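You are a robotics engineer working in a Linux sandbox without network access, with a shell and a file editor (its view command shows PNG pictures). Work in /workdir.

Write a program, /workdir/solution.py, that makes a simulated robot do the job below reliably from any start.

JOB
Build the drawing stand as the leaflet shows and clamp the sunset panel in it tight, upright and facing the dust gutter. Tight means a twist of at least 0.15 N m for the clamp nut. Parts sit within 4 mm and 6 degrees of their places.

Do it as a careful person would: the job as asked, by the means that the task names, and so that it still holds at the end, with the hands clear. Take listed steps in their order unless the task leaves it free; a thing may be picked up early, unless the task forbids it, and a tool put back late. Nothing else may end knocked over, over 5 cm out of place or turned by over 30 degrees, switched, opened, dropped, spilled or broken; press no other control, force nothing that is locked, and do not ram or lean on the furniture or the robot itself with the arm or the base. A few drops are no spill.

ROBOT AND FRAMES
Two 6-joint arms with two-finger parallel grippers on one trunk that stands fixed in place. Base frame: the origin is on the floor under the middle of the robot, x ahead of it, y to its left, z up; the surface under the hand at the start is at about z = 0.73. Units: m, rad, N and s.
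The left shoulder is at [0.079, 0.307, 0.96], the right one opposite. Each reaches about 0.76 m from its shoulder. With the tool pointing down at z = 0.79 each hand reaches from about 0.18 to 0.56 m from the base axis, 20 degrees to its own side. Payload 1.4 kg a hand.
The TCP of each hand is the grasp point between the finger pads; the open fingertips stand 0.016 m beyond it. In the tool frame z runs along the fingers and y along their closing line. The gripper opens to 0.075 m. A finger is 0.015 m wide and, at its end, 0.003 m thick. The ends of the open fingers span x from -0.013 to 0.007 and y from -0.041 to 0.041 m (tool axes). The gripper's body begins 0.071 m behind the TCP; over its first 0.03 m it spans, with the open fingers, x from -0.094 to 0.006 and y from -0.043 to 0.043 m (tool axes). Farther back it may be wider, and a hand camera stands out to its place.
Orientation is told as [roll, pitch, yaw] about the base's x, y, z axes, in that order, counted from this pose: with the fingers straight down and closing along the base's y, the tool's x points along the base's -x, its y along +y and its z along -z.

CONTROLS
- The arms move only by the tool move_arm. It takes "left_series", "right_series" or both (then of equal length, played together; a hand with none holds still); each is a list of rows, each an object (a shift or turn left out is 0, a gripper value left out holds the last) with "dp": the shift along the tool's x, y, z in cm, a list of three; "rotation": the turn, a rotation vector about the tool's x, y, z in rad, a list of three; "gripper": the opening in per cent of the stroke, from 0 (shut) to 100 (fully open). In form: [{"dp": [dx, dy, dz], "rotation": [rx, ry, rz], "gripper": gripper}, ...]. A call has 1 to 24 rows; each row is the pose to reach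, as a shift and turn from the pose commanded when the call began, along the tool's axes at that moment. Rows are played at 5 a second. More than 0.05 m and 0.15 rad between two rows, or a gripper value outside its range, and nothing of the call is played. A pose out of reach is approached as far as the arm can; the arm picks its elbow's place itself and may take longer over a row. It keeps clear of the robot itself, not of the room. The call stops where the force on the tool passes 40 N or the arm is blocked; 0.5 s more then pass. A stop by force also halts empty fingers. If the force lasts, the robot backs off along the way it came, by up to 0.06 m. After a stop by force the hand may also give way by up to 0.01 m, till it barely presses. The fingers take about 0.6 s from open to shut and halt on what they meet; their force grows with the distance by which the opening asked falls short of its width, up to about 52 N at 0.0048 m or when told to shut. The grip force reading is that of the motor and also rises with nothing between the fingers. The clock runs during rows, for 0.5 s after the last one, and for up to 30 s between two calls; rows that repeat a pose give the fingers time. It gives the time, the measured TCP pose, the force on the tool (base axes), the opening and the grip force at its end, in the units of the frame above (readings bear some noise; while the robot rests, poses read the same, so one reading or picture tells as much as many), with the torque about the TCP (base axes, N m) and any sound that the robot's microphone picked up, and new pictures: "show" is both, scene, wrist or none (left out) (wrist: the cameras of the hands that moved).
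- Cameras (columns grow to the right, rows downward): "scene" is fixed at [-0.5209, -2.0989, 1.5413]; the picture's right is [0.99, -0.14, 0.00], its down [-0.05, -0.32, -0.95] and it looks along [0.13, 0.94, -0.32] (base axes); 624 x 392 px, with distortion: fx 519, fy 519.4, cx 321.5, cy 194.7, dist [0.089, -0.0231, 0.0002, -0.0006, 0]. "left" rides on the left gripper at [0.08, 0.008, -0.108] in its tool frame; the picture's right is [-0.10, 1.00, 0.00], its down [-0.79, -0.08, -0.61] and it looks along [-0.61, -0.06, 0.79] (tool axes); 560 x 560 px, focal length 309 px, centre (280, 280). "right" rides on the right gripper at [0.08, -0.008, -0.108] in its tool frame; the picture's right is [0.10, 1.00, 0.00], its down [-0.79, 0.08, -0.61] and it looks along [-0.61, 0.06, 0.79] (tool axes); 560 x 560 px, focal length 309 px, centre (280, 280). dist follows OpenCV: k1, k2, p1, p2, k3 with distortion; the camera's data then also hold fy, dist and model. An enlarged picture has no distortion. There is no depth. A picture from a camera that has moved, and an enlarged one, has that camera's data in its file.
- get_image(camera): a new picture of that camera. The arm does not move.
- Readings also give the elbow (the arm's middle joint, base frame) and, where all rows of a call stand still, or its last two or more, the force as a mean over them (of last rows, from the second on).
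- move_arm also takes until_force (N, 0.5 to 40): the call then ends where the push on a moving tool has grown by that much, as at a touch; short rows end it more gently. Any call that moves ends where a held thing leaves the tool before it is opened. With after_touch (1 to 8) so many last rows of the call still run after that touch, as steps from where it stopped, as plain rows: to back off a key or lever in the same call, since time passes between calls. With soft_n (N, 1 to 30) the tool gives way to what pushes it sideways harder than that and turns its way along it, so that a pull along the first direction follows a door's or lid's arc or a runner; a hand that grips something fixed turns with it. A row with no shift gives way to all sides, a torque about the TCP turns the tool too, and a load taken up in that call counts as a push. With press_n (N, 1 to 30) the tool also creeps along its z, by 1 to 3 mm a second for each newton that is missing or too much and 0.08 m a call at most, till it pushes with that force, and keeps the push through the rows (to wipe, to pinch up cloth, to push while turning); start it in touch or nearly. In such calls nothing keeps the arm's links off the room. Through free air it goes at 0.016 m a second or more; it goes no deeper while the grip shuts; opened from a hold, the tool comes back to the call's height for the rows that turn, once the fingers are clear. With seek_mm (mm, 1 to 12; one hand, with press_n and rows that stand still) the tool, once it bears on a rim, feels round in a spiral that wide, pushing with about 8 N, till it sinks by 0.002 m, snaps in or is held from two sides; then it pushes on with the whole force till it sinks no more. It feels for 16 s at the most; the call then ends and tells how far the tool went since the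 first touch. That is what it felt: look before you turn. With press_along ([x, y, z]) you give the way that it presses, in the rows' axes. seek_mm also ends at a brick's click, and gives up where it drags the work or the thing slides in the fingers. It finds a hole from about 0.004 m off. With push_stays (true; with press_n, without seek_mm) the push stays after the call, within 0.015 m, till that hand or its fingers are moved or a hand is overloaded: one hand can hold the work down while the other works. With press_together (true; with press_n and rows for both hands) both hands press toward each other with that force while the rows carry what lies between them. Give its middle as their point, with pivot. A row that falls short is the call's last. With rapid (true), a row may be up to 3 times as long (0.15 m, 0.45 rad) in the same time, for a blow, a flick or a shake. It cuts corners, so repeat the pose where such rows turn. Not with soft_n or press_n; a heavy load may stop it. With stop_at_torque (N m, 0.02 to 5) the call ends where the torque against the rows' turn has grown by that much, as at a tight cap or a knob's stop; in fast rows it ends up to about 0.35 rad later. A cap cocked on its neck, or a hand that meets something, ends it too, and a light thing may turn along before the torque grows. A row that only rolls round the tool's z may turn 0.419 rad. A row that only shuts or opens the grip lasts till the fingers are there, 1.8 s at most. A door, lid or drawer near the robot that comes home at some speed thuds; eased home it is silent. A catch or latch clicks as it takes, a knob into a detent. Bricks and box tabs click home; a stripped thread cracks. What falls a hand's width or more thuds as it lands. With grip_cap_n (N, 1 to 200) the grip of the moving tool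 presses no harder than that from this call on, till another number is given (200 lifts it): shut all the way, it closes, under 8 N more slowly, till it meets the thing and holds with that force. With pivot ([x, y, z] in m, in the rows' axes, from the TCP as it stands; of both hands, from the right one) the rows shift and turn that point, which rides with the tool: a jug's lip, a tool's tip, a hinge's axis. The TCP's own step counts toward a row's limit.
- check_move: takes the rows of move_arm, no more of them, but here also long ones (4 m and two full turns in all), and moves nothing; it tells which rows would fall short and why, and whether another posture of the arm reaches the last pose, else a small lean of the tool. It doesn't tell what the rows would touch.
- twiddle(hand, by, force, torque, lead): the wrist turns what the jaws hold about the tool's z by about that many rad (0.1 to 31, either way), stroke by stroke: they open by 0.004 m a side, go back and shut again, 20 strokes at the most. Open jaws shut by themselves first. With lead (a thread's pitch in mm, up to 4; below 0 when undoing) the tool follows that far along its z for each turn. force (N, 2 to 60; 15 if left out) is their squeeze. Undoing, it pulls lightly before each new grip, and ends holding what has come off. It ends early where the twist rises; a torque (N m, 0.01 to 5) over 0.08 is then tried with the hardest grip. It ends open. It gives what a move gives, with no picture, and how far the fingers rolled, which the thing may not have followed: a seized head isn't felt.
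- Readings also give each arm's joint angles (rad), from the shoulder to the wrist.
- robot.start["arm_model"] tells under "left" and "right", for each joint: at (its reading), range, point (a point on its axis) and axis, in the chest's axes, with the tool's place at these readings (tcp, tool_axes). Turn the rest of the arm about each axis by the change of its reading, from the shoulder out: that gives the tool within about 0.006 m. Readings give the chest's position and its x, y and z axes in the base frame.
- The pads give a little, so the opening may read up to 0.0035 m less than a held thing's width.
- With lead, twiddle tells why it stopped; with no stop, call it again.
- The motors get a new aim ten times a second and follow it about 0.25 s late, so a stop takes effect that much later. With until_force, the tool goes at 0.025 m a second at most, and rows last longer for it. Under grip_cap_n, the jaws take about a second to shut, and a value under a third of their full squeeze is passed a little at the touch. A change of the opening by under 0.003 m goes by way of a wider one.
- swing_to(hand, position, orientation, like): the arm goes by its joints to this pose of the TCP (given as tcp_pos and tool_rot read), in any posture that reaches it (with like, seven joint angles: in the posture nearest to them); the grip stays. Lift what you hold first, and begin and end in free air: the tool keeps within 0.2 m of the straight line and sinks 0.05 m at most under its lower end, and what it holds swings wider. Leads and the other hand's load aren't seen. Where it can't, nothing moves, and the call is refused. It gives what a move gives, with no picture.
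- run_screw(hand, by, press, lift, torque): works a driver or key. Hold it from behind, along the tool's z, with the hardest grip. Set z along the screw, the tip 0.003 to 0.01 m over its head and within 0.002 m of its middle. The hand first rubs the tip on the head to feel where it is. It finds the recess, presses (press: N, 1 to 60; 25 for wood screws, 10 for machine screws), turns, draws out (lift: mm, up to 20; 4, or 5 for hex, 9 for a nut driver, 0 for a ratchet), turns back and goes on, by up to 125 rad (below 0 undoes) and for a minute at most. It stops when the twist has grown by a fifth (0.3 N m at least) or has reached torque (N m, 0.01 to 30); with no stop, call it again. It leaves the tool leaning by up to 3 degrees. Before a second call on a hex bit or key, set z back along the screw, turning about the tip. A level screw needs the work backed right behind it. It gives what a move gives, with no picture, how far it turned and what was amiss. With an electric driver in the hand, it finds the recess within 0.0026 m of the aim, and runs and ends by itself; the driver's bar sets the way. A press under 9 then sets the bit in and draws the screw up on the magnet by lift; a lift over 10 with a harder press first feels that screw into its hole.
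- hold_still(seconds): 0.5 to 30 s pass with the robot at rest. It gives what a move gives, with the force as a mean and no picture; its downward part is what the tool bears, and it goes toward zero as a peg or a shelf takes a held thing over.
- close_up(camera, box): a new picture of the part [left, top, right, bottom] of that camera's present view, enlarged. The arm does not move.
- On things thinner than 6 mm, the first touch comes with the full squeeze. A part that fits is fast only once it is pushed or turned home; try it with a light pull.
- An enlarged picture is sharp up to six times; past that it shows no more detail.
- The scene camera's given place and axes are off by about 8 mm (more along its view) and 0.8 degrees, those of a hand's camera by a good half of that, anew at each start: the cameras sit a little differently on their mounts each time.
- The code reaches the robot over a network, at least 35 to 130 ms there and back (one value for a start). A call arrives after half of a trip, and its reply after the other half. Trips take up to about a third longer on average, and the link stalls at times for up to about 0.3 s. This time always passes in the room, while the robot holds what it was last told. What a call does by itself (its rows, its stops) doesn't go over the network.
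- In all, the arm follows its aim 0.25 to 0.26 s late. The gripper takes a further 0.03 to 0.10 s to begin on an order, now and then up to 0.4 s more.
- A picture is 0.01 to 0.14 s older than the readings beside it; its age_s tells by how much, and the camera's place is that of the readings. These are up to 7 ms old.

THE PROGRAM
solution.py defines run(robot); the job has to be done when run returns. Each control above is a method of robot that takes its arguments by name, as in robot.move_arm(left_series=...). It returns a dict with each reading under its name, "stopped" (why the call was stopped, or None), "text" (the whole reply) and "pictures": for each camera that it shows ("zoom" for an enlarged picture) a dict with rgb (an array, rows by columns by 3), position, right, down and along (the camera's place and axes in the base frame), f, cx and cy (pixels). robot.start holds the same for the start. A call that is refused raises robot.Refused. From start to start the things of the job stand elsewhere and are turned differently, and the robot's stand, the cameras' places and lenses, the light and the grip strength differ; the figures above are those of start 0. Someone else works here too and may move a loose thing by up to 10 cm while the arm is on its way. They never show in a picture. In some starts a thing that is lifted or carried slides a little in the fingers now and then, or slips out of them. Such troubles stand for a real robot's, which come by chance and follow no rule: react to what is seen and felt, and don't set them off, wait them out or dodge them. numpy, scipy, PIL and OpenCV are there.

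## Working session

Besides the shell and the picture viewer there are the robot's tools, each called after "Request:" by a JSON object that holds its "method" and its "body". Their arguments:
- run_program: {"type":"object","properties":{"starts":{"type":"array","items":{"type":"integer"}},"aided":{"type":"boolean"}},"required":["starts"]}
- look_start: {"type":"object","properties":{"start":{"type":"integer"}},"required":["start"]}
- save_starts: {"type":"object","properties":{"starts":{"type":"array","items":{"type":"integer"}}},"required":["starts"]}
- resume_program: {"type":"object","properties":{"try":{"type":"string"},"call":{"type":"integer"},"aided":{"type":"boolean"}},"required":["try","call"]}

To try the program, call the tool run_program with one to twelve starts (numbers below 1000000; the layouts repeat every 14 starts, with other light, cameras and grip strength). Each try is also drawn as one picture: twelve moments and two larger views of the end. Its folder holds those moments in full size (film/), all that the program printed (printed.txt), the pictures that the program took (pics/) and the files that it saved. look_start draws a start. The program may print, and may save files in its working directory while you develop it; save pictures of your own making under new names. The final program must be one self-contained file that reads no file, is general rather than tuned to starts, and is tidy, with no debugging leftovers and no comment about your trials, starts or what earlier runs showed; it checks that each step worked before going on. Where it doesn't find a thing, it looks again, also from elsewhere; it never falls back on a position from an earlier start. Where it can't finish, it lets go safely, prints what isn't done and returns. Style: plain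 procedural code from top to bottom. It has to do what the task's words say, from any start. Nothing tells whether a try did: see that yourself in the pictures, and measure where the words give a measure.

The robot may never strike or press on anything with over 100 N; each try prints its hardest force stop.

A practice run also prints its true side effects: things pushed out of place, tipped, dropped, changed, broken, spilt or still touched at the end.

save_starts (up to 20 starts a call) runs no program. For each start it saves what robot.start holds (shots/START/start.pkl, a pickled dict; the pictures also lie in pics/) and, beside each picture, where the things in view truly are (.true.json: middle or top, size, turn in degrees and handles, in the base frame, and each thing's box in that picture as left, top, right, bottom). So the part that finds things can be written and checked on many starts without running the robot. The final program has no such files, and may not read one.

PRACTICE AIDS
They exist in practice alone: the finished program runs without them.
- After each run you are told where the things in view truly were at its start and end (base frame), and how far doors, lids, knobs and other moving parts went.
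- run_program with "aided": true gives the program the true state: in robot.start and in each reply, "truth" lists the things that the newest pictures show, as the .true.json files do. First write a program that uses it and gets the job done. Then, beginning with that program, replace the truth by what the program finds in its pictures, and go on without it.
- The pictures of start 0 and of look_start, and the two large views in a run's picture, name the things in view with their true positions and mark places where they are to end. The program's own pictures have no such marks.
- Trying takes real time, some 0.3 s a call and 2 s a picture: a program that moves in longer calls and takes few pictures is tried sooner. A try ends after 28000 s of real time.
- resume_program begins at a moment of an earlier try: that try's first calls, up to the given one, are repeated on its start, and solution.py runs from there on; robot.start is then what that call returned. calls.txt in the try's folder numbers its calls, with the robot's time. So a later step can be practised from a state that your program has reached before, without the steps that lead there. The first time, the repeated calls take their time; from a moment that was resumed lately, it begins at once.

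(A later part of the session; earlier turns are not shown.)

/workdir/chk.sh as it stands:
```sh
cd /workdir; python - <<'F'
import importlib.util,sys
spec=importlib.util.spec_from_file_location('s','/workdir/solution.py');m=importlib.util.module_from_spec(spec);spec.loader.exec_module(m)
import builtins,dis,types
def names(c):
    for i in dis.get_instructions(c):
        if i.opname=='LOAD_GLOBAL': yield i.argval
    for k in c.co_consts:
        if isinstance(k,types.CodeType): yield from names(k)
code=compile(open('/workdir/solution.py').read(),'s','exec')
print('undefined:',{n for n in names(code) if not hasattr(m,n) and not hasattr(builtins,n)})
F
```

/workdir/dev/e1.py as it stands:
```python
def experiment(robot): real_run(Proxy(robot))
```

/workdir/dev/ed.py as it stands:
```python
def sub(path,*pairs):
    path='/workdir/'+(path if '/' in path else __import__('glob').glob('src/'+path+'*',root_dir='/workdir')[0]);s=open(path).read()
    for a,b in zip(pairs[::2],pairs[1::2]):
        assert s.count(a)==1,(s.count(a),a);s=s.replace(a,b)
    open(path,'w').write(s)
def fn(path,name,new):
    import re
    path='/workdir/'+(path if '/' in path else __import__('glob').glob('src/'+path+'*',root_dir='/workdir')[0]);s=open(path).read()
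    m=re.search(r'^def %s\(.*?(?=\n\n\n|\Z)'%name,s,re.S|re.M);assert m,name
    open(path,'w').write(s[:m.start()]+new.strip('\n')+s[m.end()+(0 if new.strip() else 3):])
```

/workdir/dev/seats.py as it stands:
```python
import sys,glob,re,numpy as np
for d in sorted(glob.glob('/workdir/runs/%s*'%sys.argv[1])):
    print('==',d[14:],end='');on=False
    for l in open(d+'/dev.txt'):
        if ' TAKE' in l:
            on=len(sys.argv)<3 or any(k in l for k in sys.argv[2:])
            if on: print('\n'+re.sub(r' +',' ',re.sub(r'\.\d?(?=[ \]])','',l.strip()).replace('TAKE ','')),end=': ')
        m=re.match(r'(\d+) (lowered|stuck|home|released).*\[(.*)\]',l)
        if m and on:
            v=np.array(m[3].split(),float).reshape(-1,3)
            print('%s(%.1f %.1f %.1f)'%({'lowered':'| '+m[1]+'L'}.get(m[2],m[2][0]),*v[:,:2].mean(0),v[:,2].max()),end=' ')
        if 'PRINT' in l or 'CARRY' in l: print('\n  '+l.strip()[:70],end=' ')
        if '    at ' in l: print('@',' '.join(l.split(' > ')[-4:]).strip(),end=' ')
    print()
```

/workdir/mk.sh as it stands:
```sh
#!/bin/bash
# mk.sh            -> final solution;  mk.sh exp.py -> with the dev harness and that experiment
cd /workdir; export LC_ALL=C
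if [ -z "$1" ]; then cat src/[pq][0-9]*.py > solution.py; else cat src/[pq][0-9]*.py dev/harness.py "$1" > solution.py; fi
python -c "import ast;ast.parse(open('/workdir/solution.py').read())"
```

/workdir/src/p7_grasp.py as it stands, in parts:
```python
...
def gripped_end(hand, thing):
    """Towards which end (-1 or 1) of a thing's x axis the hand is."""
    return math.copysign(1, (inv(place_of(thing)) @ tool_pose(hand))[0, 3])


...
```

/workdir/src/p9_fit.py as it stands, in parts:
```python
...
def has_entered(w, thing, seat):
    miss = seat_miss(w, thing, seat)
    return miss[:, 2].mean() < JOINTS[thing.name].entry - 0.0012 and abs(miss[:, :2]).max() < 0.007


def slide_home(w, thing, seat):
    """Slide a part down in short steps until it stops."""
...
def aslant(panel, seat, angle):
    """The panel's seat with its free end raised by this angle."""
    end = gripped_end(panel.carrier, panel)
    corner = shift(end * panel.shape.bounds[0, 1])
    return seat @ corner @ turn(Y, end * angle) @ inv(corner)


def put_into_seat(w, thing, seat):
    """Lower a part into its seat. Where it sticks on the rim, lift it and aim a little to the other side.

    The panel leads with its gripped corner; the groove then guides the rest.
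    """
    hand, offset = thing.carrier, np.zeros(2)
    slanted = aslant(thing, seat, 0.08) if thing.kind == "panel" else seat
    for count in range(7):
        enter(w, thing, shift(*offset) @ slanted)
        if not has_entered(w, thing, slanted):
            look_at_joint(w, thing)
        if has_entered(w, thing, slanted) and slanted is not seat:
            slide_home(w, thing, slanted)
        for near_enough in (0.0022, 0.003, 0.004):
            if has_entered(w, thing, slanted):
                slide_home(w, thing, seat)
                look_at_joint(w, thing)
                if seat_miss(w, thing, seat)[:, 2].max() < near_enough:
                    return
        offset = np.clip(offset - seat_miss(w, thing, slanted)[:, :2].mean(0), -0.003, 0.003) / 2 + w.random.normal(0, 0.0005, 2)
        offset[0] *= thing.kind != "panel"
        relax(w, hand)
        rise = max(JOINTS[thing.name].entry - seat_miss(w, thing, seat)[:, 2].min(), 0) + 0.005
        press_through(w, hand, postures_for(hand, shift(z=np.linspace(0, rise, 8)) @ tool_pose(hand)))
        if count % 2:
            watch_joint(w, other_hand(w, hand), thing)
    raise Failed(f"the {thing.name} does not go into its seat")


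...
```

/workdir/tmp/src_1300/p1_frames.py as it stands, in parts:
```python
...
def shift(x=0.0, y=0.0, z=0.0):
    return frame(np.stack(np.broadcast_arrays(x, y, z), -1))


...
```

View /workdir/runs/052_start54/film.png

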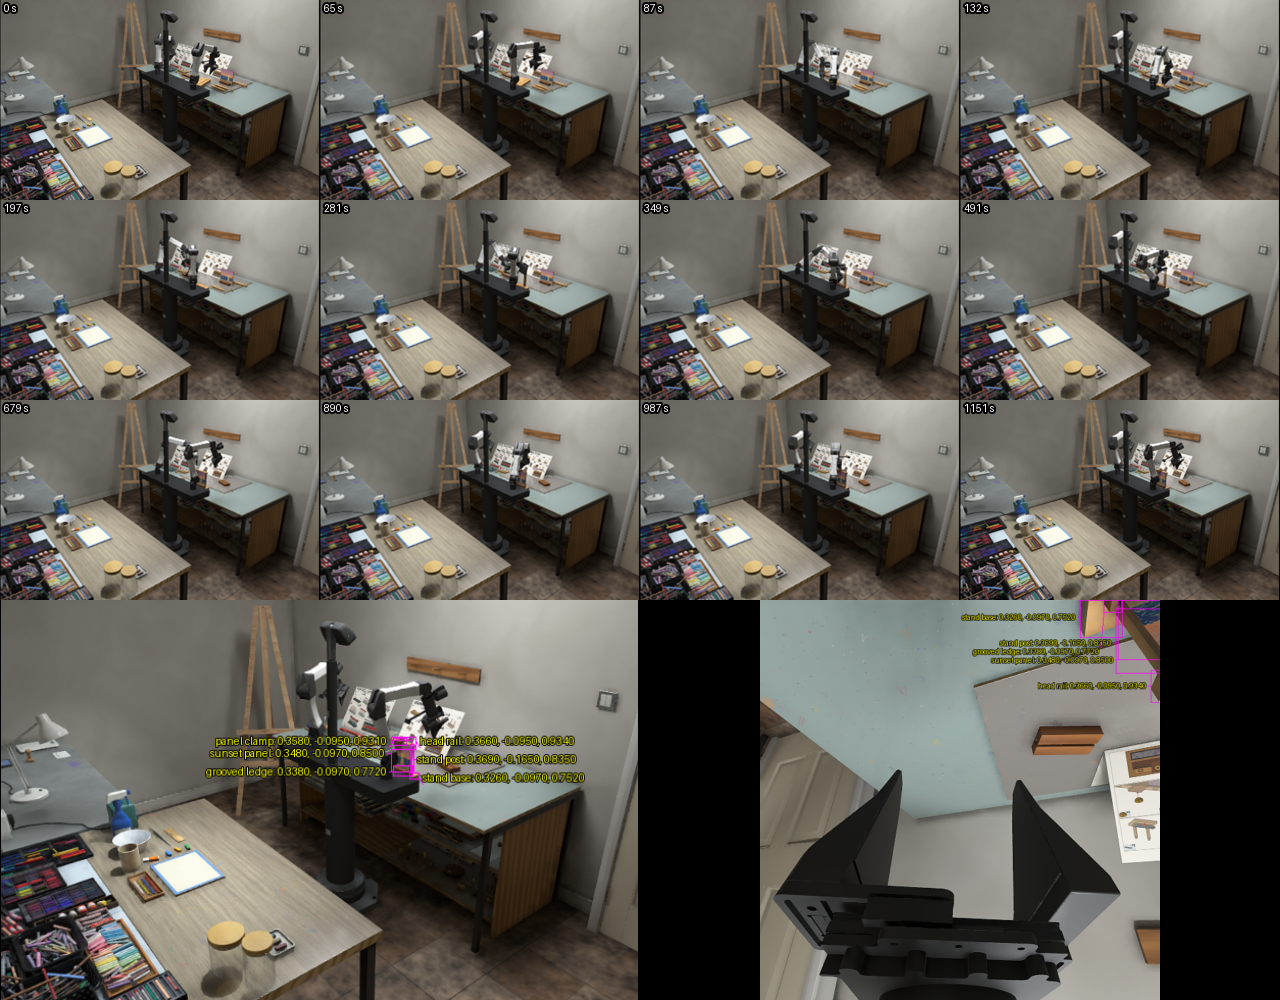

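```bash
cd /workdir; awk '$1>=280 && $1<=440' runs/052_start46/dev.txt | grep -v -E " mv l(8|9|7) " | cut -c1-170 | sed 's/ M\[.*\] w/ w/' | head -120; grep LOOK runs/052_start54/dev.txt | grep gutter | tail -5 | cut -c1-200
```

```text
282 LOOK l f309 rail 75,80/1/37 panel 98,66/0/51 gutter 91,87/1/70 post2 88,54/2/50 post1 91,75/4/56 ledge 91,86/1/36
283 LOOK r f499 ledge 96,96/1/140 panel 80,59/4/174 base 100,94/1/46 gutter 100,96/1/105 board 100,80/1/28
286 LOOK l f309 rail 73,73/1/38 panel 98,66/0/51 gutter 94,91/0/70 post2 86,45/1/50 post1 87,75/0/56 ledge 89,83/1/38
287 LOOK r f500 ledge 100,97/0/144 panel 85,73/1/174 base 100,94/1/46 gutter 100,96/0/105 board 100,80/0/28
289 LOOK l f309 rail 75,81/1/36 panel 98,66/0/51 gutter 92,89/0/69 !post2 76,18/1/50 post1 83,75/0/56 ledge 87,80/1/39
290 LOOK r f502 ledge 95,95/0/152 panel 78,61/1/174 base 100,94/1/47 gutter 100,96/0/105 board 100,80/0/27
291  mv l24 p[317.2  -8.2 862. ] F[ 0.9  0.6 -0.8] w5.6 g53   
292  mv l24 p[317.7  -9.  860.3] F[ 1.2 -1.5 -3.4] w5.6 g53   
293  mv l24 p[326.2  -0.6 856. ] F[-0.1 -0.6 -1.2] w5.6 g53   
293 lowered [-2.6  1.  10.9 -2.6  1.  11. ]
295  mv l5 p[325.4  -3.5 852.2] F[ 1.9 -0.1 -3.9] w5.6 g54   
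296  mv l5 p[324.9  -4.5 848.7] F[ 2.6 -0.4  2. ] w5.6 g53   
297  mv l5 p[325.   -5.6 847.3] F[-0.8  1.9 -0.4] w5.6 g54   
299  mv l5 p[325.6 -12.3 858.7] F[-1.2 11.2  6.8] w5.6 g53   
300 LOOK l f309 gutter 90,87/5/64 panel 94,66/0/51 post2 97,66/0/36 post1 89,66/1/39 ledge 92,87/2/41 board 96,66/0/25
301 LOOK r f541 ledge 98,93/2/112 base 100,92/6/40 panel 86,68/8/144 rail 100,92/2/28 gutter 95,81/1/105
301 home [ 2.  -0.1 12.7  2.1 -0.1 12.8  2.  -3.5 15.5  2.1 -3.5 15.5]
303  mv l5 p[324.6 -12.9 861. ] F[-1.   6.2  4.6] w5.6 g53   
304 LOOK l f309 gutter 92,89/3/70 panel 92,66/0/55 post2 100,66/1/35 post1 86,66/2/45 ledge 93,87/1/43 block 100,94/0/26
305 LOOK r f541 ledge 99,95/0/122 base 100,92/0/40 panel 85,70/3/147 gutter 99,93/2/104
305 stuck [ 2.8 -0.4 13.9  2.8 -0.4 14.   2.8 -1.4 15.2  2.8 -1.4 15.3]
307  mv l5 p[325.9 -14.7 862.6] F[-1.   1.   2.9] w5.6 g52   
308 LOOK l f309 gutter 98,94/0/68 panel 96,66/0/55 post2 97,66/0/35 post1 95,66/1/46 ledge 95,90/0/44 block 96,88/0/26
309 LOOK r f541 ledge 100,97/0/134 base 100,92/0/39 panel 77,59/5/154 gutter 99,93/2/104
309 stuck [ 4.7 -0.1 14.8  4.8 -0.1 14.9  4.7 -0.5 16.   4.8 -0.5 16.1]
312  mv l13 p[315.   -8.5 867.7] F[ 0.2 -0.4 -2.9] w5.6 g53   
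313 LOOK l f309 panel 100,66/0/55 gutter 92,89/1/70 rail 75,81/1/41 !post2 80,16/1/51 post1 92,50/2/57 ledge 91,86/0/35
314 LOOK r f499 ledge 100,97/0/136 panel 79,72/4/177 base 100,94/0/46 gutter 99,93/1/105 rail 93,88/1/29 board 100,80/2/28
317 LOOK l f309 rail 62,66/0/45 panel 98,66/0/55 gutter 97,94/0/70 post2 80,33/2/51 post1 91,60/2/58 ledge 91,86/0/37
318 LOOK r f496 ledge 100,97/0/146 panel 84,73/3/175 base 100,94/0/46 gutter 98,90/1/105 board 100,80/1/28
320 LOOK l f309 rail 67,74/1/49 panel 98,66/0/55 gutter 94,91/0/72 !post2 82,25/1/51 post1 94,60/1/59 ledge 91,85/0/35
321 LOOK r f495 ledge 100,97/0/133 panel 80,72/2/177 rail 93,88/1/30 base 100,94/0/45 gutter 98,90/1/105 board 100,80/0/29
323 LOOK l f309 rail 70,74/0/41 panel 100,66/0/55 gutter 97,94/0/71 !post2 80,16/1/51 post1 92,50/0/57 ledge 92,86/0/39
324 LOOK r f499 ledge 100,97/0/145 panel 79,67/3/176 rail 100,93/1/28 base 100,94/0/45 gutter 99,93/1/105 board 100,80/0/28
325  mv l24 p[318.1  -8.9 866.8] F[-0.5  0.2 -0.9] w5.6 g53   
326  mv l24 p[317.3  -9.  863.4] F[ 1.4 -0.1 -3.9] w5.6 g52   
327  mv l24 p[326.2   0.1 859.5] F[-0.5 -1.2  0.2] w5.6 g53   
327 lowered [-3.3  2.3 11.2 -3.3  2.3 11.3]
329  mv l5 p[325.4  -2.8 857.1] F[-0.6  2.   2. ] w5.6 g53   
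330  mv l5 p[324.8  -4.5 854. ] F[0.7 1.4 2.7] w5.6 g53   
331  mv l5 p[324.9  -5.6 850.6] F[ 0.3 -0.1  1.1] w5.6 g53   
332  mv l5 p[324.8  -6.7 849.7] F[-0.6  1.   1.1] w5.6 g53   
334  mv l5 p[325.  -12.9 858.2] F[-1.9 14.1  8.1] w5.6 g53   
335 LOOK l f309 gutter 100,94/3/63 panel 98,66/0/55 post1 93,66/1/43 ledge 94,90/1/39
336 LOOK r f545 ledge 99,95/0/114 base 100,92/0/39 panel 87,70/2/146 rail 100,95/1/38 gutter 100,96/1/104
336 home [ 2.8 -0.3 11.   2.8 -0.3 11.1  2.7 -2.1 15.   2.8 -2.1 15.1]
338  mv l5 p[325.5 -15.3 861.8] F[-1.7  2.5  2.5] w5.6 g53   
339 LOOK l f309 gutter 95,92/1/68 panel 96,66/0/55 post2 94,66/0/36 post1 97,66/0/45 ledge 90,86/1/41
340 LOOK r f540 ledge 99,95/0/117 base 100,92/0/38 panel 94,78/3/167 gutter 100,96/2/104
340 stuck [ 5.1 -0.3 15.1  5.1 -0.3 15.2  5.1 -1.6 15.9  5.1 -1.6 15.9]
343  mv r4 p[ 273.2 -119.8  985.9] F[ 0.  -0.3 -0.6] w75.0 g0   
344  mv l13 p[314.4  -9.3 867.3] F[-0.1  0.7 -2. ] w5.6 g54   
346 LOOK l f309 panel 98,66/1/55 rail 62,70/0/43 gutter 94,91/1/70 !post2 78,16/1/51 post1 94,75/1/57 ledge 91,86/0/35
347 LOOK r f481 ledge 100,97/0/132 panel 75,67/2/176 rail 94,90/0/68 base 100,93/0/31 gutter 98,71/2/73 board 96,67/1/26
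349 LOOK l f309 rail 70,73/0/40 panel 96,66/0/55 gutter 94,91/0/71 post1 89,50/1/57 !post2 76,16/5/51 ledge 86,83/0/37
350 LOOK r f481 ledge 100,97/0/137 panel 77,66/1/175 rail 92,90/0/64 base 100,93/0/31 gutter 100,85/1/73 board 96,68/0/27
352 LOOK l f309 rail 70,73/0/40 panel 96,66/0/55 gutter 92,89/1/70 post1 91,50/0/57 !post2 78,25/4/51 ledge 92,87/0/38
353 LOOK r f481 ledge 100,97/0/138 panel 76,71/0/175 rail 93,90/0/66 base 100,93/0/31 gutter 100,85/1/73 board 96,67/0/26
359 LOOK l f309 rail 66,71/0/48 panel 98,66/0/55 gutter 95,92/0/70 post1 96,60/0/58 !post2 80,25/5/51 ledge 89,86/0/38
360 LOOK r f480 ledge 100,97/0/137 panel 76,70/1/176 rail 92,89/0/68 base 100,93/0/30 gutter 100,83/1/72 board 96,67/0/25
361  mv l24 p[317.5  -8.  865.9] F[ 0.7 -0.1 -3.8] w5.6 g53   
362  mv l24 p[317.1  -8.3 862.5] F[-0.1 -0.6 -2.8] w5.6 g53   
363  mv l24 p[325.6  -1.4 861.6] F[-0.2 -3.4  0.7] w5.6 g53   
363 lowered [-0.9  2.2 14.5 -0.9  2.2 14.6]
364 LOOK l f309 panel 100,66/1/55 gutter 85,81/2/56 post2 95,40/0/45 post1 94,66/1/51 ledge 89,84/1/39
365 LOOK r f498 ledge 97,95/1/132 panel 76,70/6/191 base 100,93/3/28 gutter 100,80/2/69 board 96,77/1/29
365 stuck [-3.   0.2 15.  -2.9  0.2 15.1 -3.2 -1.5 24.3 -3.2 -1.5 24.4]
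368  mv l13 p[313.2  -7.9 868.2] F[0.3 0.4 0.8] w5.6 g53   
370 LOOK l f309 panel 100,66/0/57 rail 71,75/0/49 gutter 90,88/2/61 post1 93,80/1/59 !post2 82,16/3/51 ledge 89,83/1/37
371 LOOK r f484 ledge 100,97/0/135 panel 77,61/7/175 rail 94,91/3/69 base 100,93/1/29 gutter 100,80/1/70 board 88,72/0/25
375 LOOK l f309 rail 66,76/0/56 panel 98,66/0/56 gutter 93,88/0/62 post1 94,80/1/58 !post2 81,22/2/48 ledge 82,79/0/35
376 LOOK r f478 ledge 100,97/0/138 panel 78,67/4/174 rail 93,90/1/65 base 100,93/0/31 gutter 100,80/1/71 board 88,63/0/26
378 LOOK l f309 rail 67,74/0/56 panel 98,66/0/56 gutter 98,94/0/61 post1 93,60/0/60 post2 84,28/2/46 ledge 97,92/0/34
379 LOOK r f477 ledge 100,97/1/135 panel 76,66/3/175 rail 95,92/1/68 base 100,93/1/31 gutter 100,80/0/71 board 84,60/0/26
383 LOOK l f309 rail 67,82/0/53 panel 100,66/0/56 gutter 88,86/0/63 post1 96,80/0/59 post2 95,66/1/42 ledge 91,85/0/34
384 LOOK r f481 ledge 100,97/0/132 panel 73,61/3/176 rail 97,94/1/72 base 100,93/0/31 gutter 100,80/0/71
384 PRINT Trouble: a pose is out of the left arm's reach
384    at attempt > next_move > next_move > add_part > fit_part > put_into_seat > enter > enter > bearing > postures_for
385  mv r9 p[ 277.7 -380.9 1069.5] F[-1.7  0.3 -2.8] w75.0 g0   
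385  route 0.015 [ 858  932 1030 1068 1066] 3.4s
386  mv l24 p[ 380.3  145.8 1062.4] F[ 0.1  0.4 -2.1] w5.6 g53   
387  mv l17 p[ 272.   381.9 1060. ] F[ 0.3  0.  -2.7] w5.6 g53   
388  mv r7 p[ 227.3 -112.3 1077.4] F[-0.9 -0.6 -1.6] w75.0 g0   
389 LOOK r f309 base 79,90/1/151 ledge 99,97/0/190 board 98,95/4/164 gutter 66,57/10/124 rail 94,93/13/167 !post1 90,76/24/73 block 98,96/7/66 clamp 79,69/2/96 post2 73,7
390  mv r11 p[ 419.8 -190.3 1011.2] F[ 0.6 -0.5  1.8] w75.0 g0   
391 LOOK r f309 base 76,80/1/160 ledge 80,76/6/70 rail 64,57/10/99 gutter 86,79/5/93 !post2 27,25/1/86 !post1 80,25/7/47 clamp 80,73/11/96 board 89,84/0/93 !block 96,85/4
392  mv r7 p[ 445.1  -92.  1013.4] F[3.  0.8 0.8] w75.0 g0   
393 LOOK r f309 panel 82,64/2/143 rail 86,87/9/92 clamp 84,73/11/110 board 81,67/1/54
394  mv r12 p[ 423.9 -111.9 1089.1] F[-3.4 -2.3 -2.4] w75.0 g0   
395 LOOK r f309 block 94,92/2/126 nut 93,87/10/62
396  mv r7 p[ 449.7 -390.4 1104.6] F[ 3.  -0.4  2.3] w75.0 g0   
397 LOOK r f309 block 91,79/3/100
398  mv r5 p[ 269.  -343.5 1051. ] F[1.9 0.4 0.5] w75.0 g0   
399 LOOK r f309 post2 92,83/4/71 ledge 74,29/0/129 !base 54,16/1/92 gutter 76,53/6/75 block 92,78/13/57 board 96,91/2/60 rail 97,93/13/74 nut 73,66/5/65
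399 FIND base least 0.65 None (array([310.2, -98.5, 730.8]), -89)
399 FIND clamp least 0.89 0.96 (array([552.9, 322.2, 739.6]), 160)
399 FIND nut least 0.78 1.00 (array([619.4, -25.7, 740. ]), -60)
399 FIND base least 0.65 None (array([310.2, -98.5, 730.8]), -89)
399 CHECKPOINT 399 real 1276s
399 STEP ['panel']
399  route 0.015 [1057 1052 1022  875] 4.2s
400  mv l24 p[ 342.9  -11.  1058.7] F[ 1.4 -0.1  0. ] w5.6 g52   
401  mv l12 p[288.8  -7.1 881.7] F[ 0.5  0.5 -0.1] w5.6 g52   
402 LOOK l f309 rail 69,70/2/95 post2 95,66/1/65 base 100,66/3/28 ledge 89,83/9/59 panel 91,66/0/56 post1 83,66/2/59 gutter 90,83/9/40
403  mv r8 p[ 242.3  -89.9 1019.2] F[ 0.9  0.  -0.1] w75.0 g0   
404 LOOK r f309 ledge 100,90/1/32 board 97,93/1/86 panel 86,82/2/193
405  mv r8 p[ 278.8 -379.8 1067.6] F[ 0.6  0.5 -1. ] w75.0 g0   
406  mv l13 p[327.9 -11.3 877.7] F[ 0.8  0.1 -1.9] w5.6 g53   
407  mv r10 p[246.6 -51.5 985.1] F[-0.9 -2.4 -1. ] w75.0 g0   
408 LOOK l f309 panel 94,66/12/56 post2 95,66/1/44 gutter 100,92/1/66 post1 95,66/6/46 ledge 87,69/1/32
409 LOOK r f503 panel 72,74/6/185 ledge 100,97/20/153 base 90,91/1/33 board 95,90/1/40 gutter 94,66/5/59
410  mv l15 p[315.7  -9.4 866.9] F[ 0.6  0.1 -2.1] w5.6 g54   
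411 LOOK l f309 !rail 52,66/1/40 panel 94,66/3/56 !post2 77,16/1/49 gutter 93,90/1/66 post1 87,50/1/57 ledge 83,78/2/37
412 LOOK r f515 ledge 100,97/1/133 panel 73,71/8/189 rail 94,90/3/58 base 88,90/0/35 board 100,92/0/37 gutter 100,66/4/62
415 LOOK l f309 !rail 35,42/0/42 panel 94,66/1/56 !post2 79,16/2/49 gutter 83,80/2/62 post1 94,50/0/57 ledge 73,62/1/38
416 LOOK r f514 ledge 100,97/0/136 panel 93,89/1/190 rail 96,92/0/52 base 88,90/0/34 board 97,91/0/38 gutter 100,66/2/62
421 LOOK l f309 !rail 49,61/1/51 panel 96,66/1/58 gutter 97,94/1/67 !post2 80,18/1/50 post1 100,80/1/57 ledge 91,81/0/34
422 LOOK r f511 ledge 100,97/0/126 rail 81,74/0/69 base 84,88/0/39 board 97,93/0/40 gutter 100,66/1/65 panel 72,58/12/186
425 LOOK l f309 rail 59,34/1/57 panel 95,66/0/61 post2 84,41/3/50 gutter 98,93/5/69 post1 95,66/1/60 ledge 88,78/1/27
426 LOOK r f511 ledge 100,97/0/134 panel 91,86/3/189 rail 96,80/0/25 base 85,88/0/35 board 97,92/0/38 gutter 100,66/1/62
441 LOOK r f309 base 80,89/2/141 panel 59,49/2/153 ledge 97,95/1/136 board 95,88/3/160 rail 86,77/2/112 gutter 89,65/4/124 clamp 82,73/2/102 block 94,84/1/93 nut 55,50/1/61
443 LOOK r f309 base 83,86/1/151 ledge 82,71/1/57 rail 92,87/0/40 panel 89,58/4/65 gutter 80,52/1/65 post1 68,66/1/47 board 75,77/3/166 post2 97,80/4/76 clamp 85,80/0/41 block 90,73/2/108
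462 LOOK r f309 panel 77,69/0/152 ledge 100,97/8/91 board 100,96/0/72 rail 96,89/1/110 block 97,90/1/43 clamp 92,87/0/91 nut 97,91/1/45 gutter 100,87/2/25
474 LOOK r f309 panel 89,85/1/152 ledge 94,89/1/126 board 100,96/0/73 rail 95,85/10/95 block 97,93/0/44 clamp 94,89/2/68 nut 97,91/1/43 gutter 100,91/0/37
478 LOOK r f309 panel 82,80/1/152 ledge 92,89/1/120 board 100,96/0/80 rail 97,91/6/99 block 100,97/2/82 clamp 88,87/1/72 nut 81,76/4/61 gutter 100,90/0/31
```

```bash
cd /workdir; OMP_NUM_THREADS=1 python dev/ov.py 052_start46 290 301 336 335 -c 2 -s 800
```

```text
(no output)
```

View /workdir/tmp/a.png

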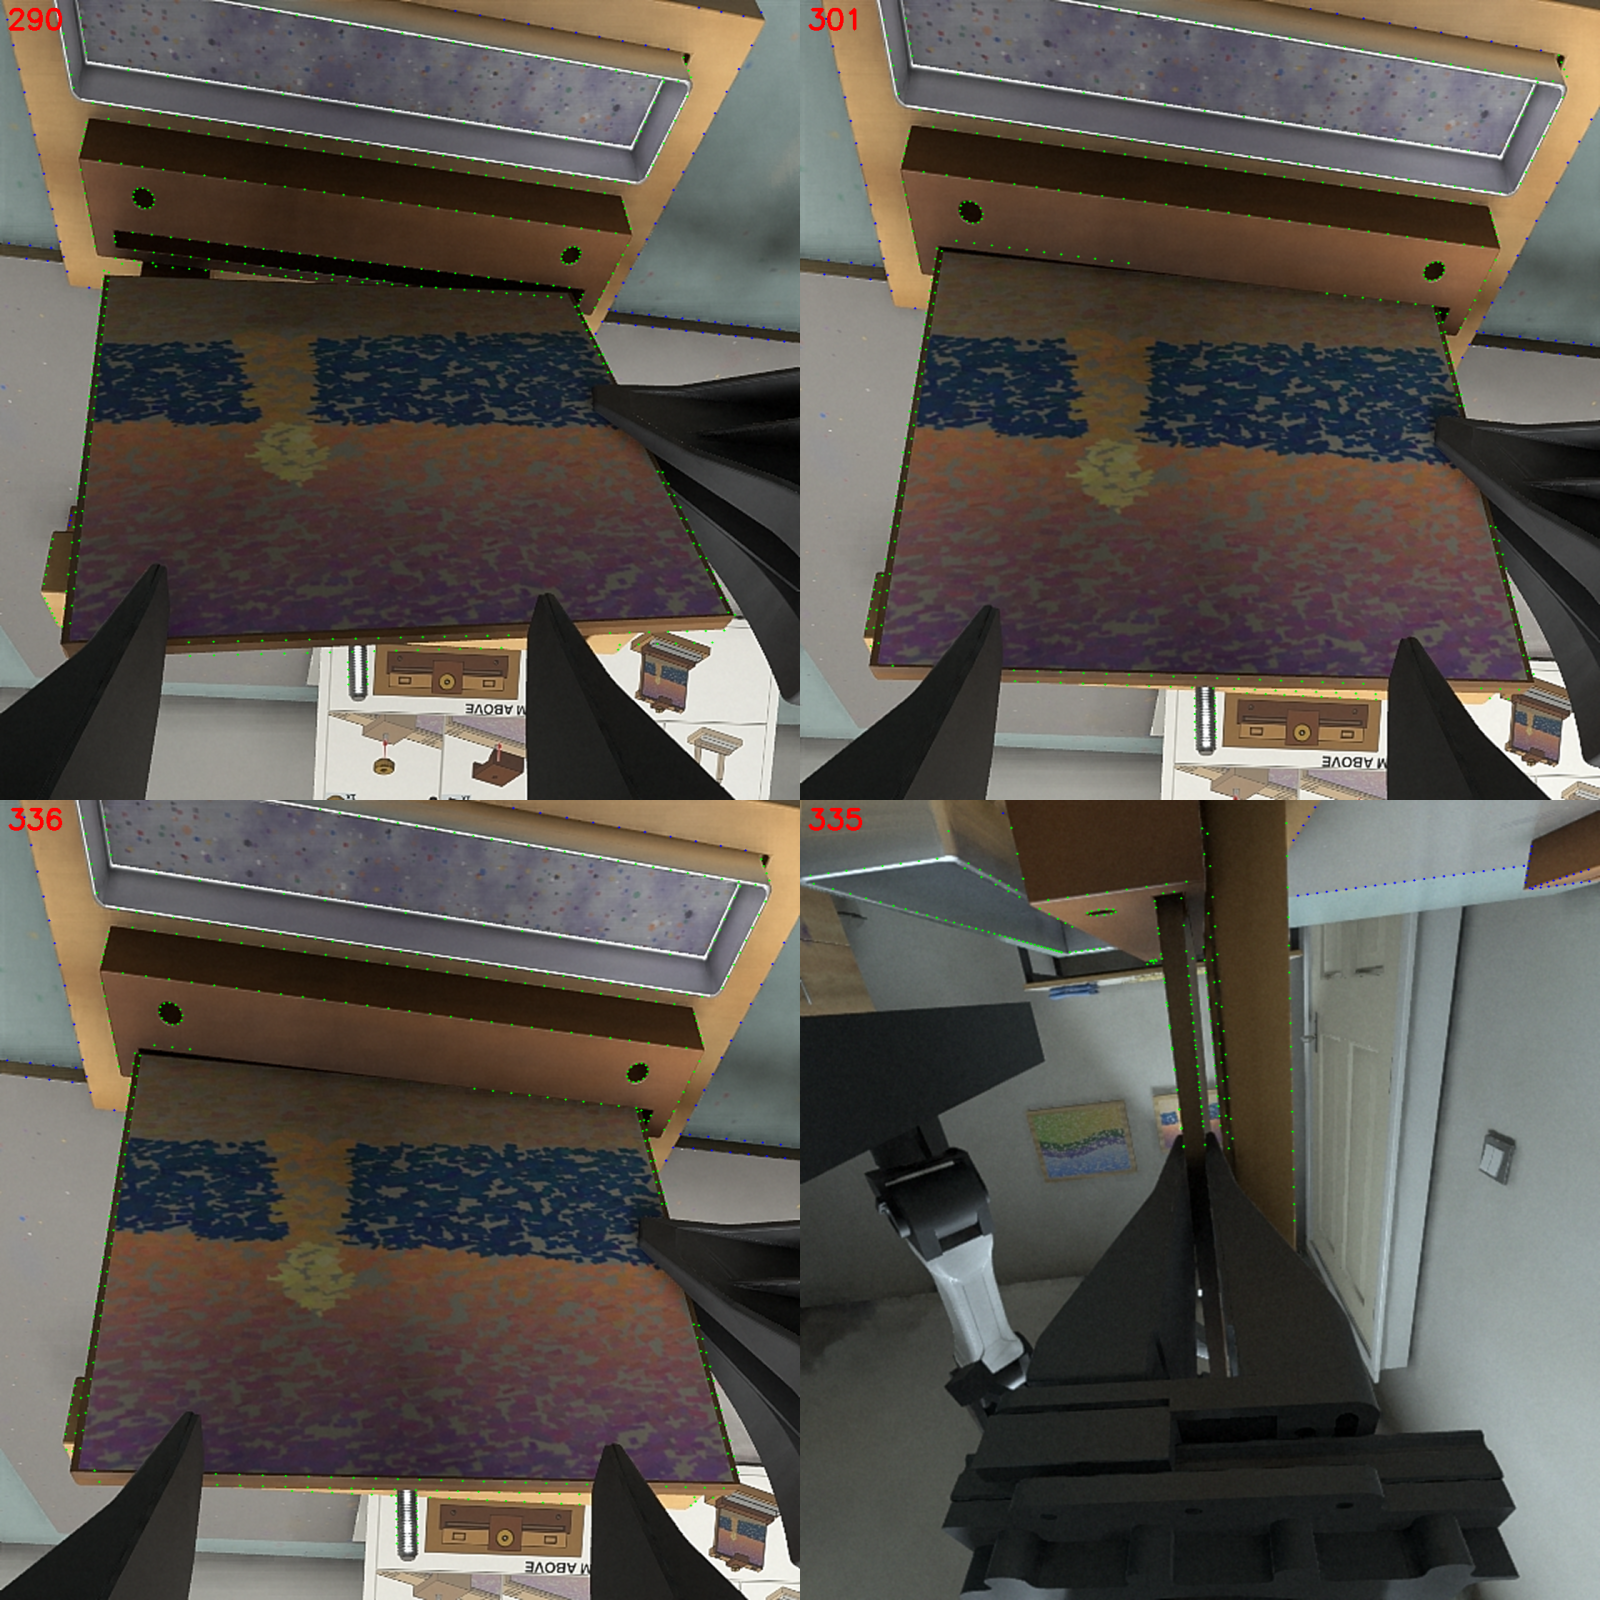

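```bash
cd /workdir/dev; python - <<'EOF'
from ed import *
sub('p9','''        if has_entered(w, thing, slanted) and slanted is not seat:
            slide_home(w, thing, slanted)
''','''        for angle in (0.08, 0.04) if thing.kind == "panel" and has_entered(w, thing, slanted) else ():
            slide_home(w, thing, shift(0.008 * gripped_end(hand, thing)) @ aslant(thing, seat, angle))
''','''    The panel leads with its gripped corner; the groove then guides the rest.''','''    The panel leads with its gripped corner, which is kept against the groove's end until the other one is in.''')
EOF
cd ..; ./chk.sh; ./mk.sh dev/e1.py
```

```text
undefined: set()
```

Request:
{"method": "run_program", "body": {"starts": [49,51,53,64]}}

```text
start 49: the program ran to its end; ended at 1024 s after 543 calls; force stops 0; side effects: none; picture: runs/053_start49/film.png
truly, at the start (base frame, m): stand base middle [0.351, 0.027, 0.759], turned 47.0 degrees; stand post middle [0.417, -0.225, 0.748], turned -180.0 degrees; stand post middle [0.473, -0.225, 0.748], turned -180.0 degrees; head rail middle [0.529, -0.225, 0.762], turned -90.0 degrees; grooved ledge middle [0.408, 0.335, 0.751], turned 102.0 degrees; dust gutter middle [0.563, 0.075, 0.749], turned -83.0 degrees; sunset panel middle [0.609, -0.175, 0.829], turned -90.0 degrees; panel clamp middle [0.509, 0.321, 0.75], turned -75.0 degrees; clamp nut middle [0.661, -0.395, 0.737], turned -137.0 degrees; slotted block middle [0.607, -0.175, 0.753], turned -90.0 degrees; drawing board middle [0.632, 0.025, 0.734], turned -90.0 degrees; rammer middle [0.502, 0.433, 0.756], turned -90.0 degrees; press nut middle [0.435, 0.45, 0.737], turned -90.0 degrees
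truly, at the end (base frame, m): stand base middle [0.314, -0.099, 0.752], turned -90.0 degrees; stand post middle [0.354, -0.169, 0.835], turned -91.0 degrees; stand post middle [0.355, -0.029, 0.835], turned -91.0 degrees; head rail middle [0.354, -0.098, 0.934], turned -91.0 degrees; grooved ledge middle [0.326, -0.098, 0.772], turned -91.0 degrees; dust gutter middle [0.279, -0.099, 0.765], turned -90.0 degrees; sunset panel middle [0.336, -0.097, 0.85], turned -91.0 degrees; panel clamp middle [0.346, -0.098, 0.931], turned -91.0 degrees; clamp nut middle [0.354, -0.098, 0.949], turned -135.0 degrees; press nut middle [0.435, 0.45, 0.737], turned -90.0 degrees; rammer middle [0.502, 0.433, 0.756], turned -90.0 degrees; press nut middle [0.435, 0.52, 0.737], turned -90.0 degrees; rammer middle [0.502, 0.485, 0.756], turned -90.0 degrees; rammer middle [0.502, 0.537, 0.756], turned -90.0 degrees; rammer middle [0.548, 0.459, 0.756], turned -90.0 degrees; rammer holder middle [0.525, 0.485, 0.74], turned -90.0 degrees
The stand is built and the panel is clamped; the nut took 0.36 N m.

start 51: the program ran to its end; ended at 1343 s after 709 calls; force stops 0; side effects: none; picture: runs/053_start51/film.png
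truly, at the start (base frame, m): stand base middle [0.417, 0.059, 0.76], turned -176.0 degrees; stand post middle [0.462, -0.186, 0.748], turned -180.0 degrees; stand post middle [0.518, -0.186, 0.748], turned -180.0 degrees; head rail middle [0.629, -0.323, 0.761], turned 36.0 degrees; grooved ledge middle [0.416, 0.253, 0.749], turned 53.0 degrees; dust gutter middle [0.556, 0.279, 0.749], turned 107.0 degrees; sunset panel middle [0.654, -0.136, 0.829], turned -90.0 degrees; panel clamp middle [0.463, 0.398, 0.75], turned 138.0 degrees; clamp nut middle [0.499, -0.304, 0.746], turned 127.0 degrees; drawing board middle [0.677, 0.064, 0.734], turned -90.0 degrees
truly, at the end (base frame, m): stand base middle [0.331, -0.097, 0.752], turned -90.0 degrees; stand post middle [0.371, -0.167, 0.835], turned -92.0 degrees; stand post middle [0.372, -0.027, 0.835], turned 89.0 degrees; head rail middle [0.371, -0.097, 0.933], turned 89.0 degrees; grooved ledge middle [0.343, -0.097, 0.772], turned -91.0 degrees; dust gutter middle [0.295, -0.097, 0.765], turned -90.0 degrees; sunset panel middle [0.353, -0.099, 0.85], turned -91.0 degrees; panel clamp middle [0.363, -0.098, 0.931], turned -90.0 degrees; clamp nut middle [0.371, -0.097, 0.949], turned -43.0 degrees; press nut middle [0.485, 0.5, 0.737], turned -90.0 degrees; rammer middle [0.552, 0.483, 0.756], turned -90.0 degrees; press nut middle [0.485, 0.57, 0.737], turned -90.0 degrees; rammer middle [0.552, 0.535, 0.756], turned -90.0 degrees
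Trouble: the base is not where it was
Trouble: the base is not where it was
Trouble: the right arm has no free way
Trouble: the gutter did not stay in its seat
The stand is built and the panel is clamped; the nut took 0.42 N m.

start 53: the program ran to its end; ended at 1041 s after 527 calls; force stops 0; side effects: none; picture: runs/053_start53/film.png
truly, at the start (base frame, m): stand base middle [0.433, 0.035, 0.761], turned 179.0 degrees; stand post middle [0.417, -0.275, 0.748], turned -180.0 degrees; stand post middle [0.473, -0.275, 0.748], turned -180.0 degrees; head rail middle [0.529, -0.275, 0.762], turned -90.0 degrees; grooved ledge middle [0.34, 0.257, 0.748], turned 0.0 degrees; dust gutter middle [0.559, 0.247, 0.749], turned 105.0 degrees; sunset panel middle [0.609, -0.225, 0.829], turned -90.0 degrees; panel clamp middle [0.328, 0.158, 0.741], turned 40.0 degrees; clamp nut middle [0.512, -0.494, 0.737], turned 98.0 degrees; slotted block middle [0.607, -0.225, 0.753], turned -90.0 degrees; drawing board middle [0.632, -0.025, 0.734], turned -90.0 degrees; press nut middle [0.435, 0.4, 0.737], turned -90.0 degrees
truly, at the end (base frame, m): stand base middle [0.315, -0.097, 0.752], turned -87.0 degrees; stand post middle [0.359, -0.164, 0.835], turned -88.0 degrees; stand post middle [0.351, -0.025, 0.835], turned -88.0 degrees; head rail middle [0.355, -0.094, 0.934], turned -87.0 degrees; grooved ledge middle [0.327, -0.096, 0.772], turned -87.0 degrees; dust gutter middle [0.279, -0.099, 0.765], turned 93.0 degrees; sunset panel middle [0.337, -0.093, 0.85], turned -88.0 degrees; panel clamp middle [0.347, -0.094, 0.931], turned -87.0 degrees; clamp nut middle [0.355, -0.094, 0.949], turned -19.0 degrees; press nut middle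 [0.435, 0.4, 0.737], turned -90.0 degrees; press nut middle [0.435, 0.47, 0.737], turned -90.0 degrees; rammer middle [0.502, 0.383, 0.756], turned -90.0 degrees; rammer middle [0.502, 0.435, 0.756], turned -90.0 degrees; rammer middle [0.502, 0.487, 0.756], turned -90.0 degrees; rammer middle [0.548, 0.409, 0.756], turned -90.0 degrees; rammer holder middle [0.525, 0.435, 0.74], turned -90.0 degrees
Trouble: the nut slipped out of the fingers
The stand is built and the panel is clamped; the nut took 0.37 N m.

start 64: the program ran to its end; ended at 1147 s after 640 calls; force stops 0; side effects: none; picture: runs/053_start64/film.png
truly, at the start (base frame, m): stand base middle [0.509, 0.11, 0.761], turned 6.0 degrees; stand post middle [0.477, -0.123, 0.748], turned 180.0 degrees; stand post middle [0.533, -0.123, 0.748], turned 180.0 degrees; head rail middle [0.573, -0.328, 0.753], turned 161.0 degrees; grooved ledge middle [0.349, 0.39, 0.742], turned -89.0 degrees; dust gutter middle [0.557, 0.387, 0.749], turned -90.0 degrees; sunset panel middle [0.669, -0.074, 0.829], turned -90.0 degrees; panel clamp middle [0.665, 0.327, 0.75], turned -117.0 degrees; clamp nut middle [0.702, -0.192, 0.746], turned -59.0 degrees
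truly, at the end (base frame, m): stand base middle [0.326, -0.098, 0.752], turned -90.0 degrees; stand post middle [0.366, -0.168, 0.835], turned 89.0 degrees; stand post middle [0.365, -0.028, 0.835], turned -91.0 degrees; head rail middle [0.365, -0.098, 0.933], turned -90.0 degrees; grooved ledge middle [0.338, -0.098, 0.772], turned -90.0 degrees; dust gutter middle [0.29, -0.098, 0.765], turned 90.0 degrees; sunset panel middle [0.347, -0.099, 0.85], turned -90.0 degrees; panel clamp middle [0.358, -0.097, 0.931], turned -90.0 degrees; clamp nut middle [0.365, -0.098, 0.949], turned -105.0 degrees; press nut middle [0.485, 0.55, 0.737], turned -90.0 degrees; rammer middle [0.552, 0.533, 0.756], turned -90.0 degrees
Trouble: a pose is out of the left arm's reach
The stand is built and the panel is clamped; the nut took 0.36 N m.
```

```bash
cd /workdir; cp -r src tmp/src_1420; python dev/seats.py 053 | sed 's/r([-0. ]*)//' | cut -c1-300
```

```text
== 053_start49
  26 CARRY [350.3  26.9 738.3] [350.1  -0.  737. ] cost 3.5 
  46 CARRY [352.5   5.1 739.1] [ 312.5 -100.   730. ] cost 2.1 
68 post 1 right [ 0 8 71 -681 -681 -1461] skew 0.00 cost 1 True: | 96L(-0.4 -0.8 16.4) h(-0.1 -0.2 1.0)  
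107 post 2 right [ 0 8 71 -681 -681 -1461] skew 0.00 cost 0 True: | 128L(-0.7 -0.3 15.7) h(-0.7 0.0 1.1)  
139 ledge left [ -31 0 21 0 -174 0 ] skew 0.00 cost 4 True: | 178L(-1.4 -0.9 7.9) h(-0.1 -0.2 0.5)  
187 gutter left [ 6 -0 23 944 -0 2996] skew 0.00 cost 0 True:  
220 rail right [ -4 0 18 0 -785 0 ] skew 0.00 cost 0 True: | 240L(1.6 -1.5 15.8) h(-0.1 -1.5 1.0)  
251 panel left [ -90 0 72 0 -1309 0 ] skew 0.20 cost 1 True: | 291L(-3.7 -0.1 10.7) h(-0.7 0.2 0.6)  
306 clamp left [ -3 0 20 0 -523 0 ] skew 0.00 cost 0 True: | 326L(-2.4 -1.4 18.1) h(-1.2 -1.1 0.2)  
336 nut right [ 4 -4 19 613 -254 2290 ] skew 0.15 cost 1 True: | 357L(1.6 -1.2 2.0) h(0.1 -0.3 0.6)  
  543 PRINT The stand is built and the panel is clamped; the nut took 0. 
== 053_start51
  26 CARRY [417.8  57.9 739.8] [350.1   0.  735.6] cost 1.9 
  45 CARRY [351.6   4.8 738. ] [ 325. -100.  730.] cost 0.8 
  55 PRINT Trouble: the base is not where it was @ next_move place_base carry_base carry_base 
  83 CARRY [352.    5.2 737.5] [ 325. -100.  730.] cost 0.8 
  91 PRINT Trouble: the base is not where it was @ next_move place_base carry_base carry_base 
  119 CARRY [303.9  21.  736.7] [350.1   0.  735.6] cost 4.5 
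  138 CARRY [353.3  -3.4 737.6] [ 325. -100.  730.] cost 0.4 
158 post 1 right [ 0 9 -45 -1273 1273 1166] skew 0.00 cost 0 True: | 182L(-1.1 -0.1 13.3) h(-1.0 0.6 1.7)  
192 post 2 right [ 0 9 -58 -815 -815 -1412] skew 0.00 cost 0 True: | 215L(0.7 0.6 16.1) h(0.2 -0.2 -0.9)  
226 ledge left [ -31 0 21 0 -174 0 ] skew 0.00 cost 4 True: 
  226 PRINT Trouble: the right arm has no free way @ take take park travel 
254 ledge left [ -31 0 21 0 -174 0 ] skew 0.00 cost 4 True: | 282L(-0.6 -0.6 10.7) h(0.7 -0.3 0.5)  
292 gutter left [-0 0 23 0 -0 0] skew 0.00 cost 0 True: r(2.8 0.2 5.9) 
  347 PRINT Trouble: the gutter did not stay in its seat @ next_move next_move check_seat check_seat 
374 gutter right [ -2 0 22 -410 0 3114] skew 0.15 cost 1 True:  
406 rail right [ 2 -0 19 680 -0 3067] skew 0.00 cost 0 True: | 429L(1.8 -0.1 16.0) h(1.5 -0.6 1.1)  
439 panel right [ 86 0 59 0 1047 0 ] skew 0.35 cost 1 True: | 468L(2.2 0.3 13.1) h(1.7 -0.5 -0.9)  
484 clamp left [ 0 -0 21 0 -0 3141] skew 0.00 cost 1 [355 90 730]: 
500 clamp right [ 1 -0 20 273 -0 3129] skew 0.00 cost 0 True: | 522L(-0.5 -0.9 20.5) h(0.7 -0.4 -0.0)  
533 nut right [ -0 -0 19 125 16 -2877] skew 0.00 cost 0 True: | 555L(-0.2 -0.5 5.2) h(-0.1 0.2 0.6)  
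  709 PRINT The stand is built and the panel is clamped; the nut took 0. 
== 053_start53
  26 CARRY [431.3  34.6 739.9] [ 313.5 -100.   730. ] cost 2.6 
45 post 1 right [ 0 8 -71 -1702 1702 793] skew 0.00 cost 1 True: | 67L(0.1 -0.6 15.9) h(0.0 -0.1 1.1)  
78 post 2 right [ 0 8 -71 -1702 1702 793] skew 0.00 cost 0 True: | 100L(0.8 1.5 16.3) h(0.1 -0.7 0.7)  
111 ledge left [-0 0 22 0 -0 0] skew 0.00 cost 5 [460 45 739]: 
127 ledge right [ 31 -0 21 273 -0 3129] skew 0.00 cost 4 True: | 150L(0.0 0.2 9.8) h(0.0 -0.2 0.6)  
159 gutter left [ -1 0 22 0 -174 0 ] skew 0.00 cost 0 True:  
206 rail right [ 1 0 19 0 261 0 ] skew 0.00 cost 0 True: | 226L(2.3 0.2 15.9) h(3.0 -0.9 2.2) h(2.4 -0.1 1.7)  
240 panel left [ -90 0 72 0 -1309 0 ] skew 0.25 cost 1 True: | 271L(-2.9 0.3 12.2) h(-0.8 0.2 0.8)  
287 clamp left [ -2 0 20 0 -436 0 ] skew 0.00 cost 0 True: | 308L(-1.8 -2.2 17.6) h(-1.0 -0.2 0.1)  
318 nut right [ 0 0 19 -57 74 1308] skew 0.00 cost 0 True: 
  328 PRINT Trouble: the nut slipped out of the fingers @ withdraw go_through play check_holds 
356 nut right [ -0 1 18 -114 -148 -1305] skew 0.00 cost 0 True: | 378L(1.2 -0.6 3.2) h(0.0 -0.3 0.0)  
  527 PRINT The stand is built and the panel is clamped; the nut took 0. 
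== 053_start64
  26 CARRY [507.6 110.1 739.4] [350.1  80.  735.2] cost 5.1 
  44 CARRY [348.8  82.5 736.9] [ 325. -100.  730.] cost 2.3 
64 post 1 right [ 0 7 -40 -815 -815 -1412] skew 0.00 cost 1 True: | 92L(0.3 -0.4 15.0) h(0.4 -0.4 1.0)  
102 post 2 left [ 0 9 51 -748 748 1438 ] skew 0.00 cost 1 True: | 131L(-3.0 2.0 20.4) s(-3.5 -1.1 21.5) | 156L(1.6 -1.2 13.4) h(0.4 -0.2 1.4)  
166 ledge left [ -31 0 21 0 -174 0 ] skew 0.00 cost 4 True: 
  175 PRINT Trouble: a pose is out of the left arm's reach @ take take glide postures_for 
201 ledge left [ 0 -0 22 0 -0 3141] skew 0.00 cost 5 [285 180 730]: 
216 ledge right [ 31 -0 21 273 -0 3129] skew 0.00 cost 4 True: | 240L(0.8 -0.5 10.0) h(-0.2 0.4 0.4)  
250 gutter left [ -1 0 22 0 -174 0 ] skew 0.00 cost 0 True:  
287 rail right [ 1 -0 19 410 -0 3114] skew 0.00 cost 0 True: | 309L(0.3 -0.8 16.4) h(0.4 0.1 1.1)  
320 panel left [ -90 0 72 0 -1309 0 ] skew 0.30 cost 1 True: | 357L(-2.2 1.1 11.5) h(-0.8 0.1 2.9) h(0.8 -0.2 3.3) h(2.0 0.0 2.7)  
380 clamp left [ -0 -3 21 478 -478 1517] skew 0.00 cost 2 [495 -45 739]: 
396 clamp right [ 1 -0 20 273 -0 3129] skew 0.00 cost 0 True: | 417L(0.8 -0.2 20.5) h(0.3 0.2 0.2)  
458 nut right [ -4 -7 17 410 -710 990] skew 0.15 cost 1 True: | 480L(0.1 -3.5 2.7) h(0.1 -0.6 1.0)  
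  640 PRINT The stand is built and the panel is clamped; the nut took 0. 
```

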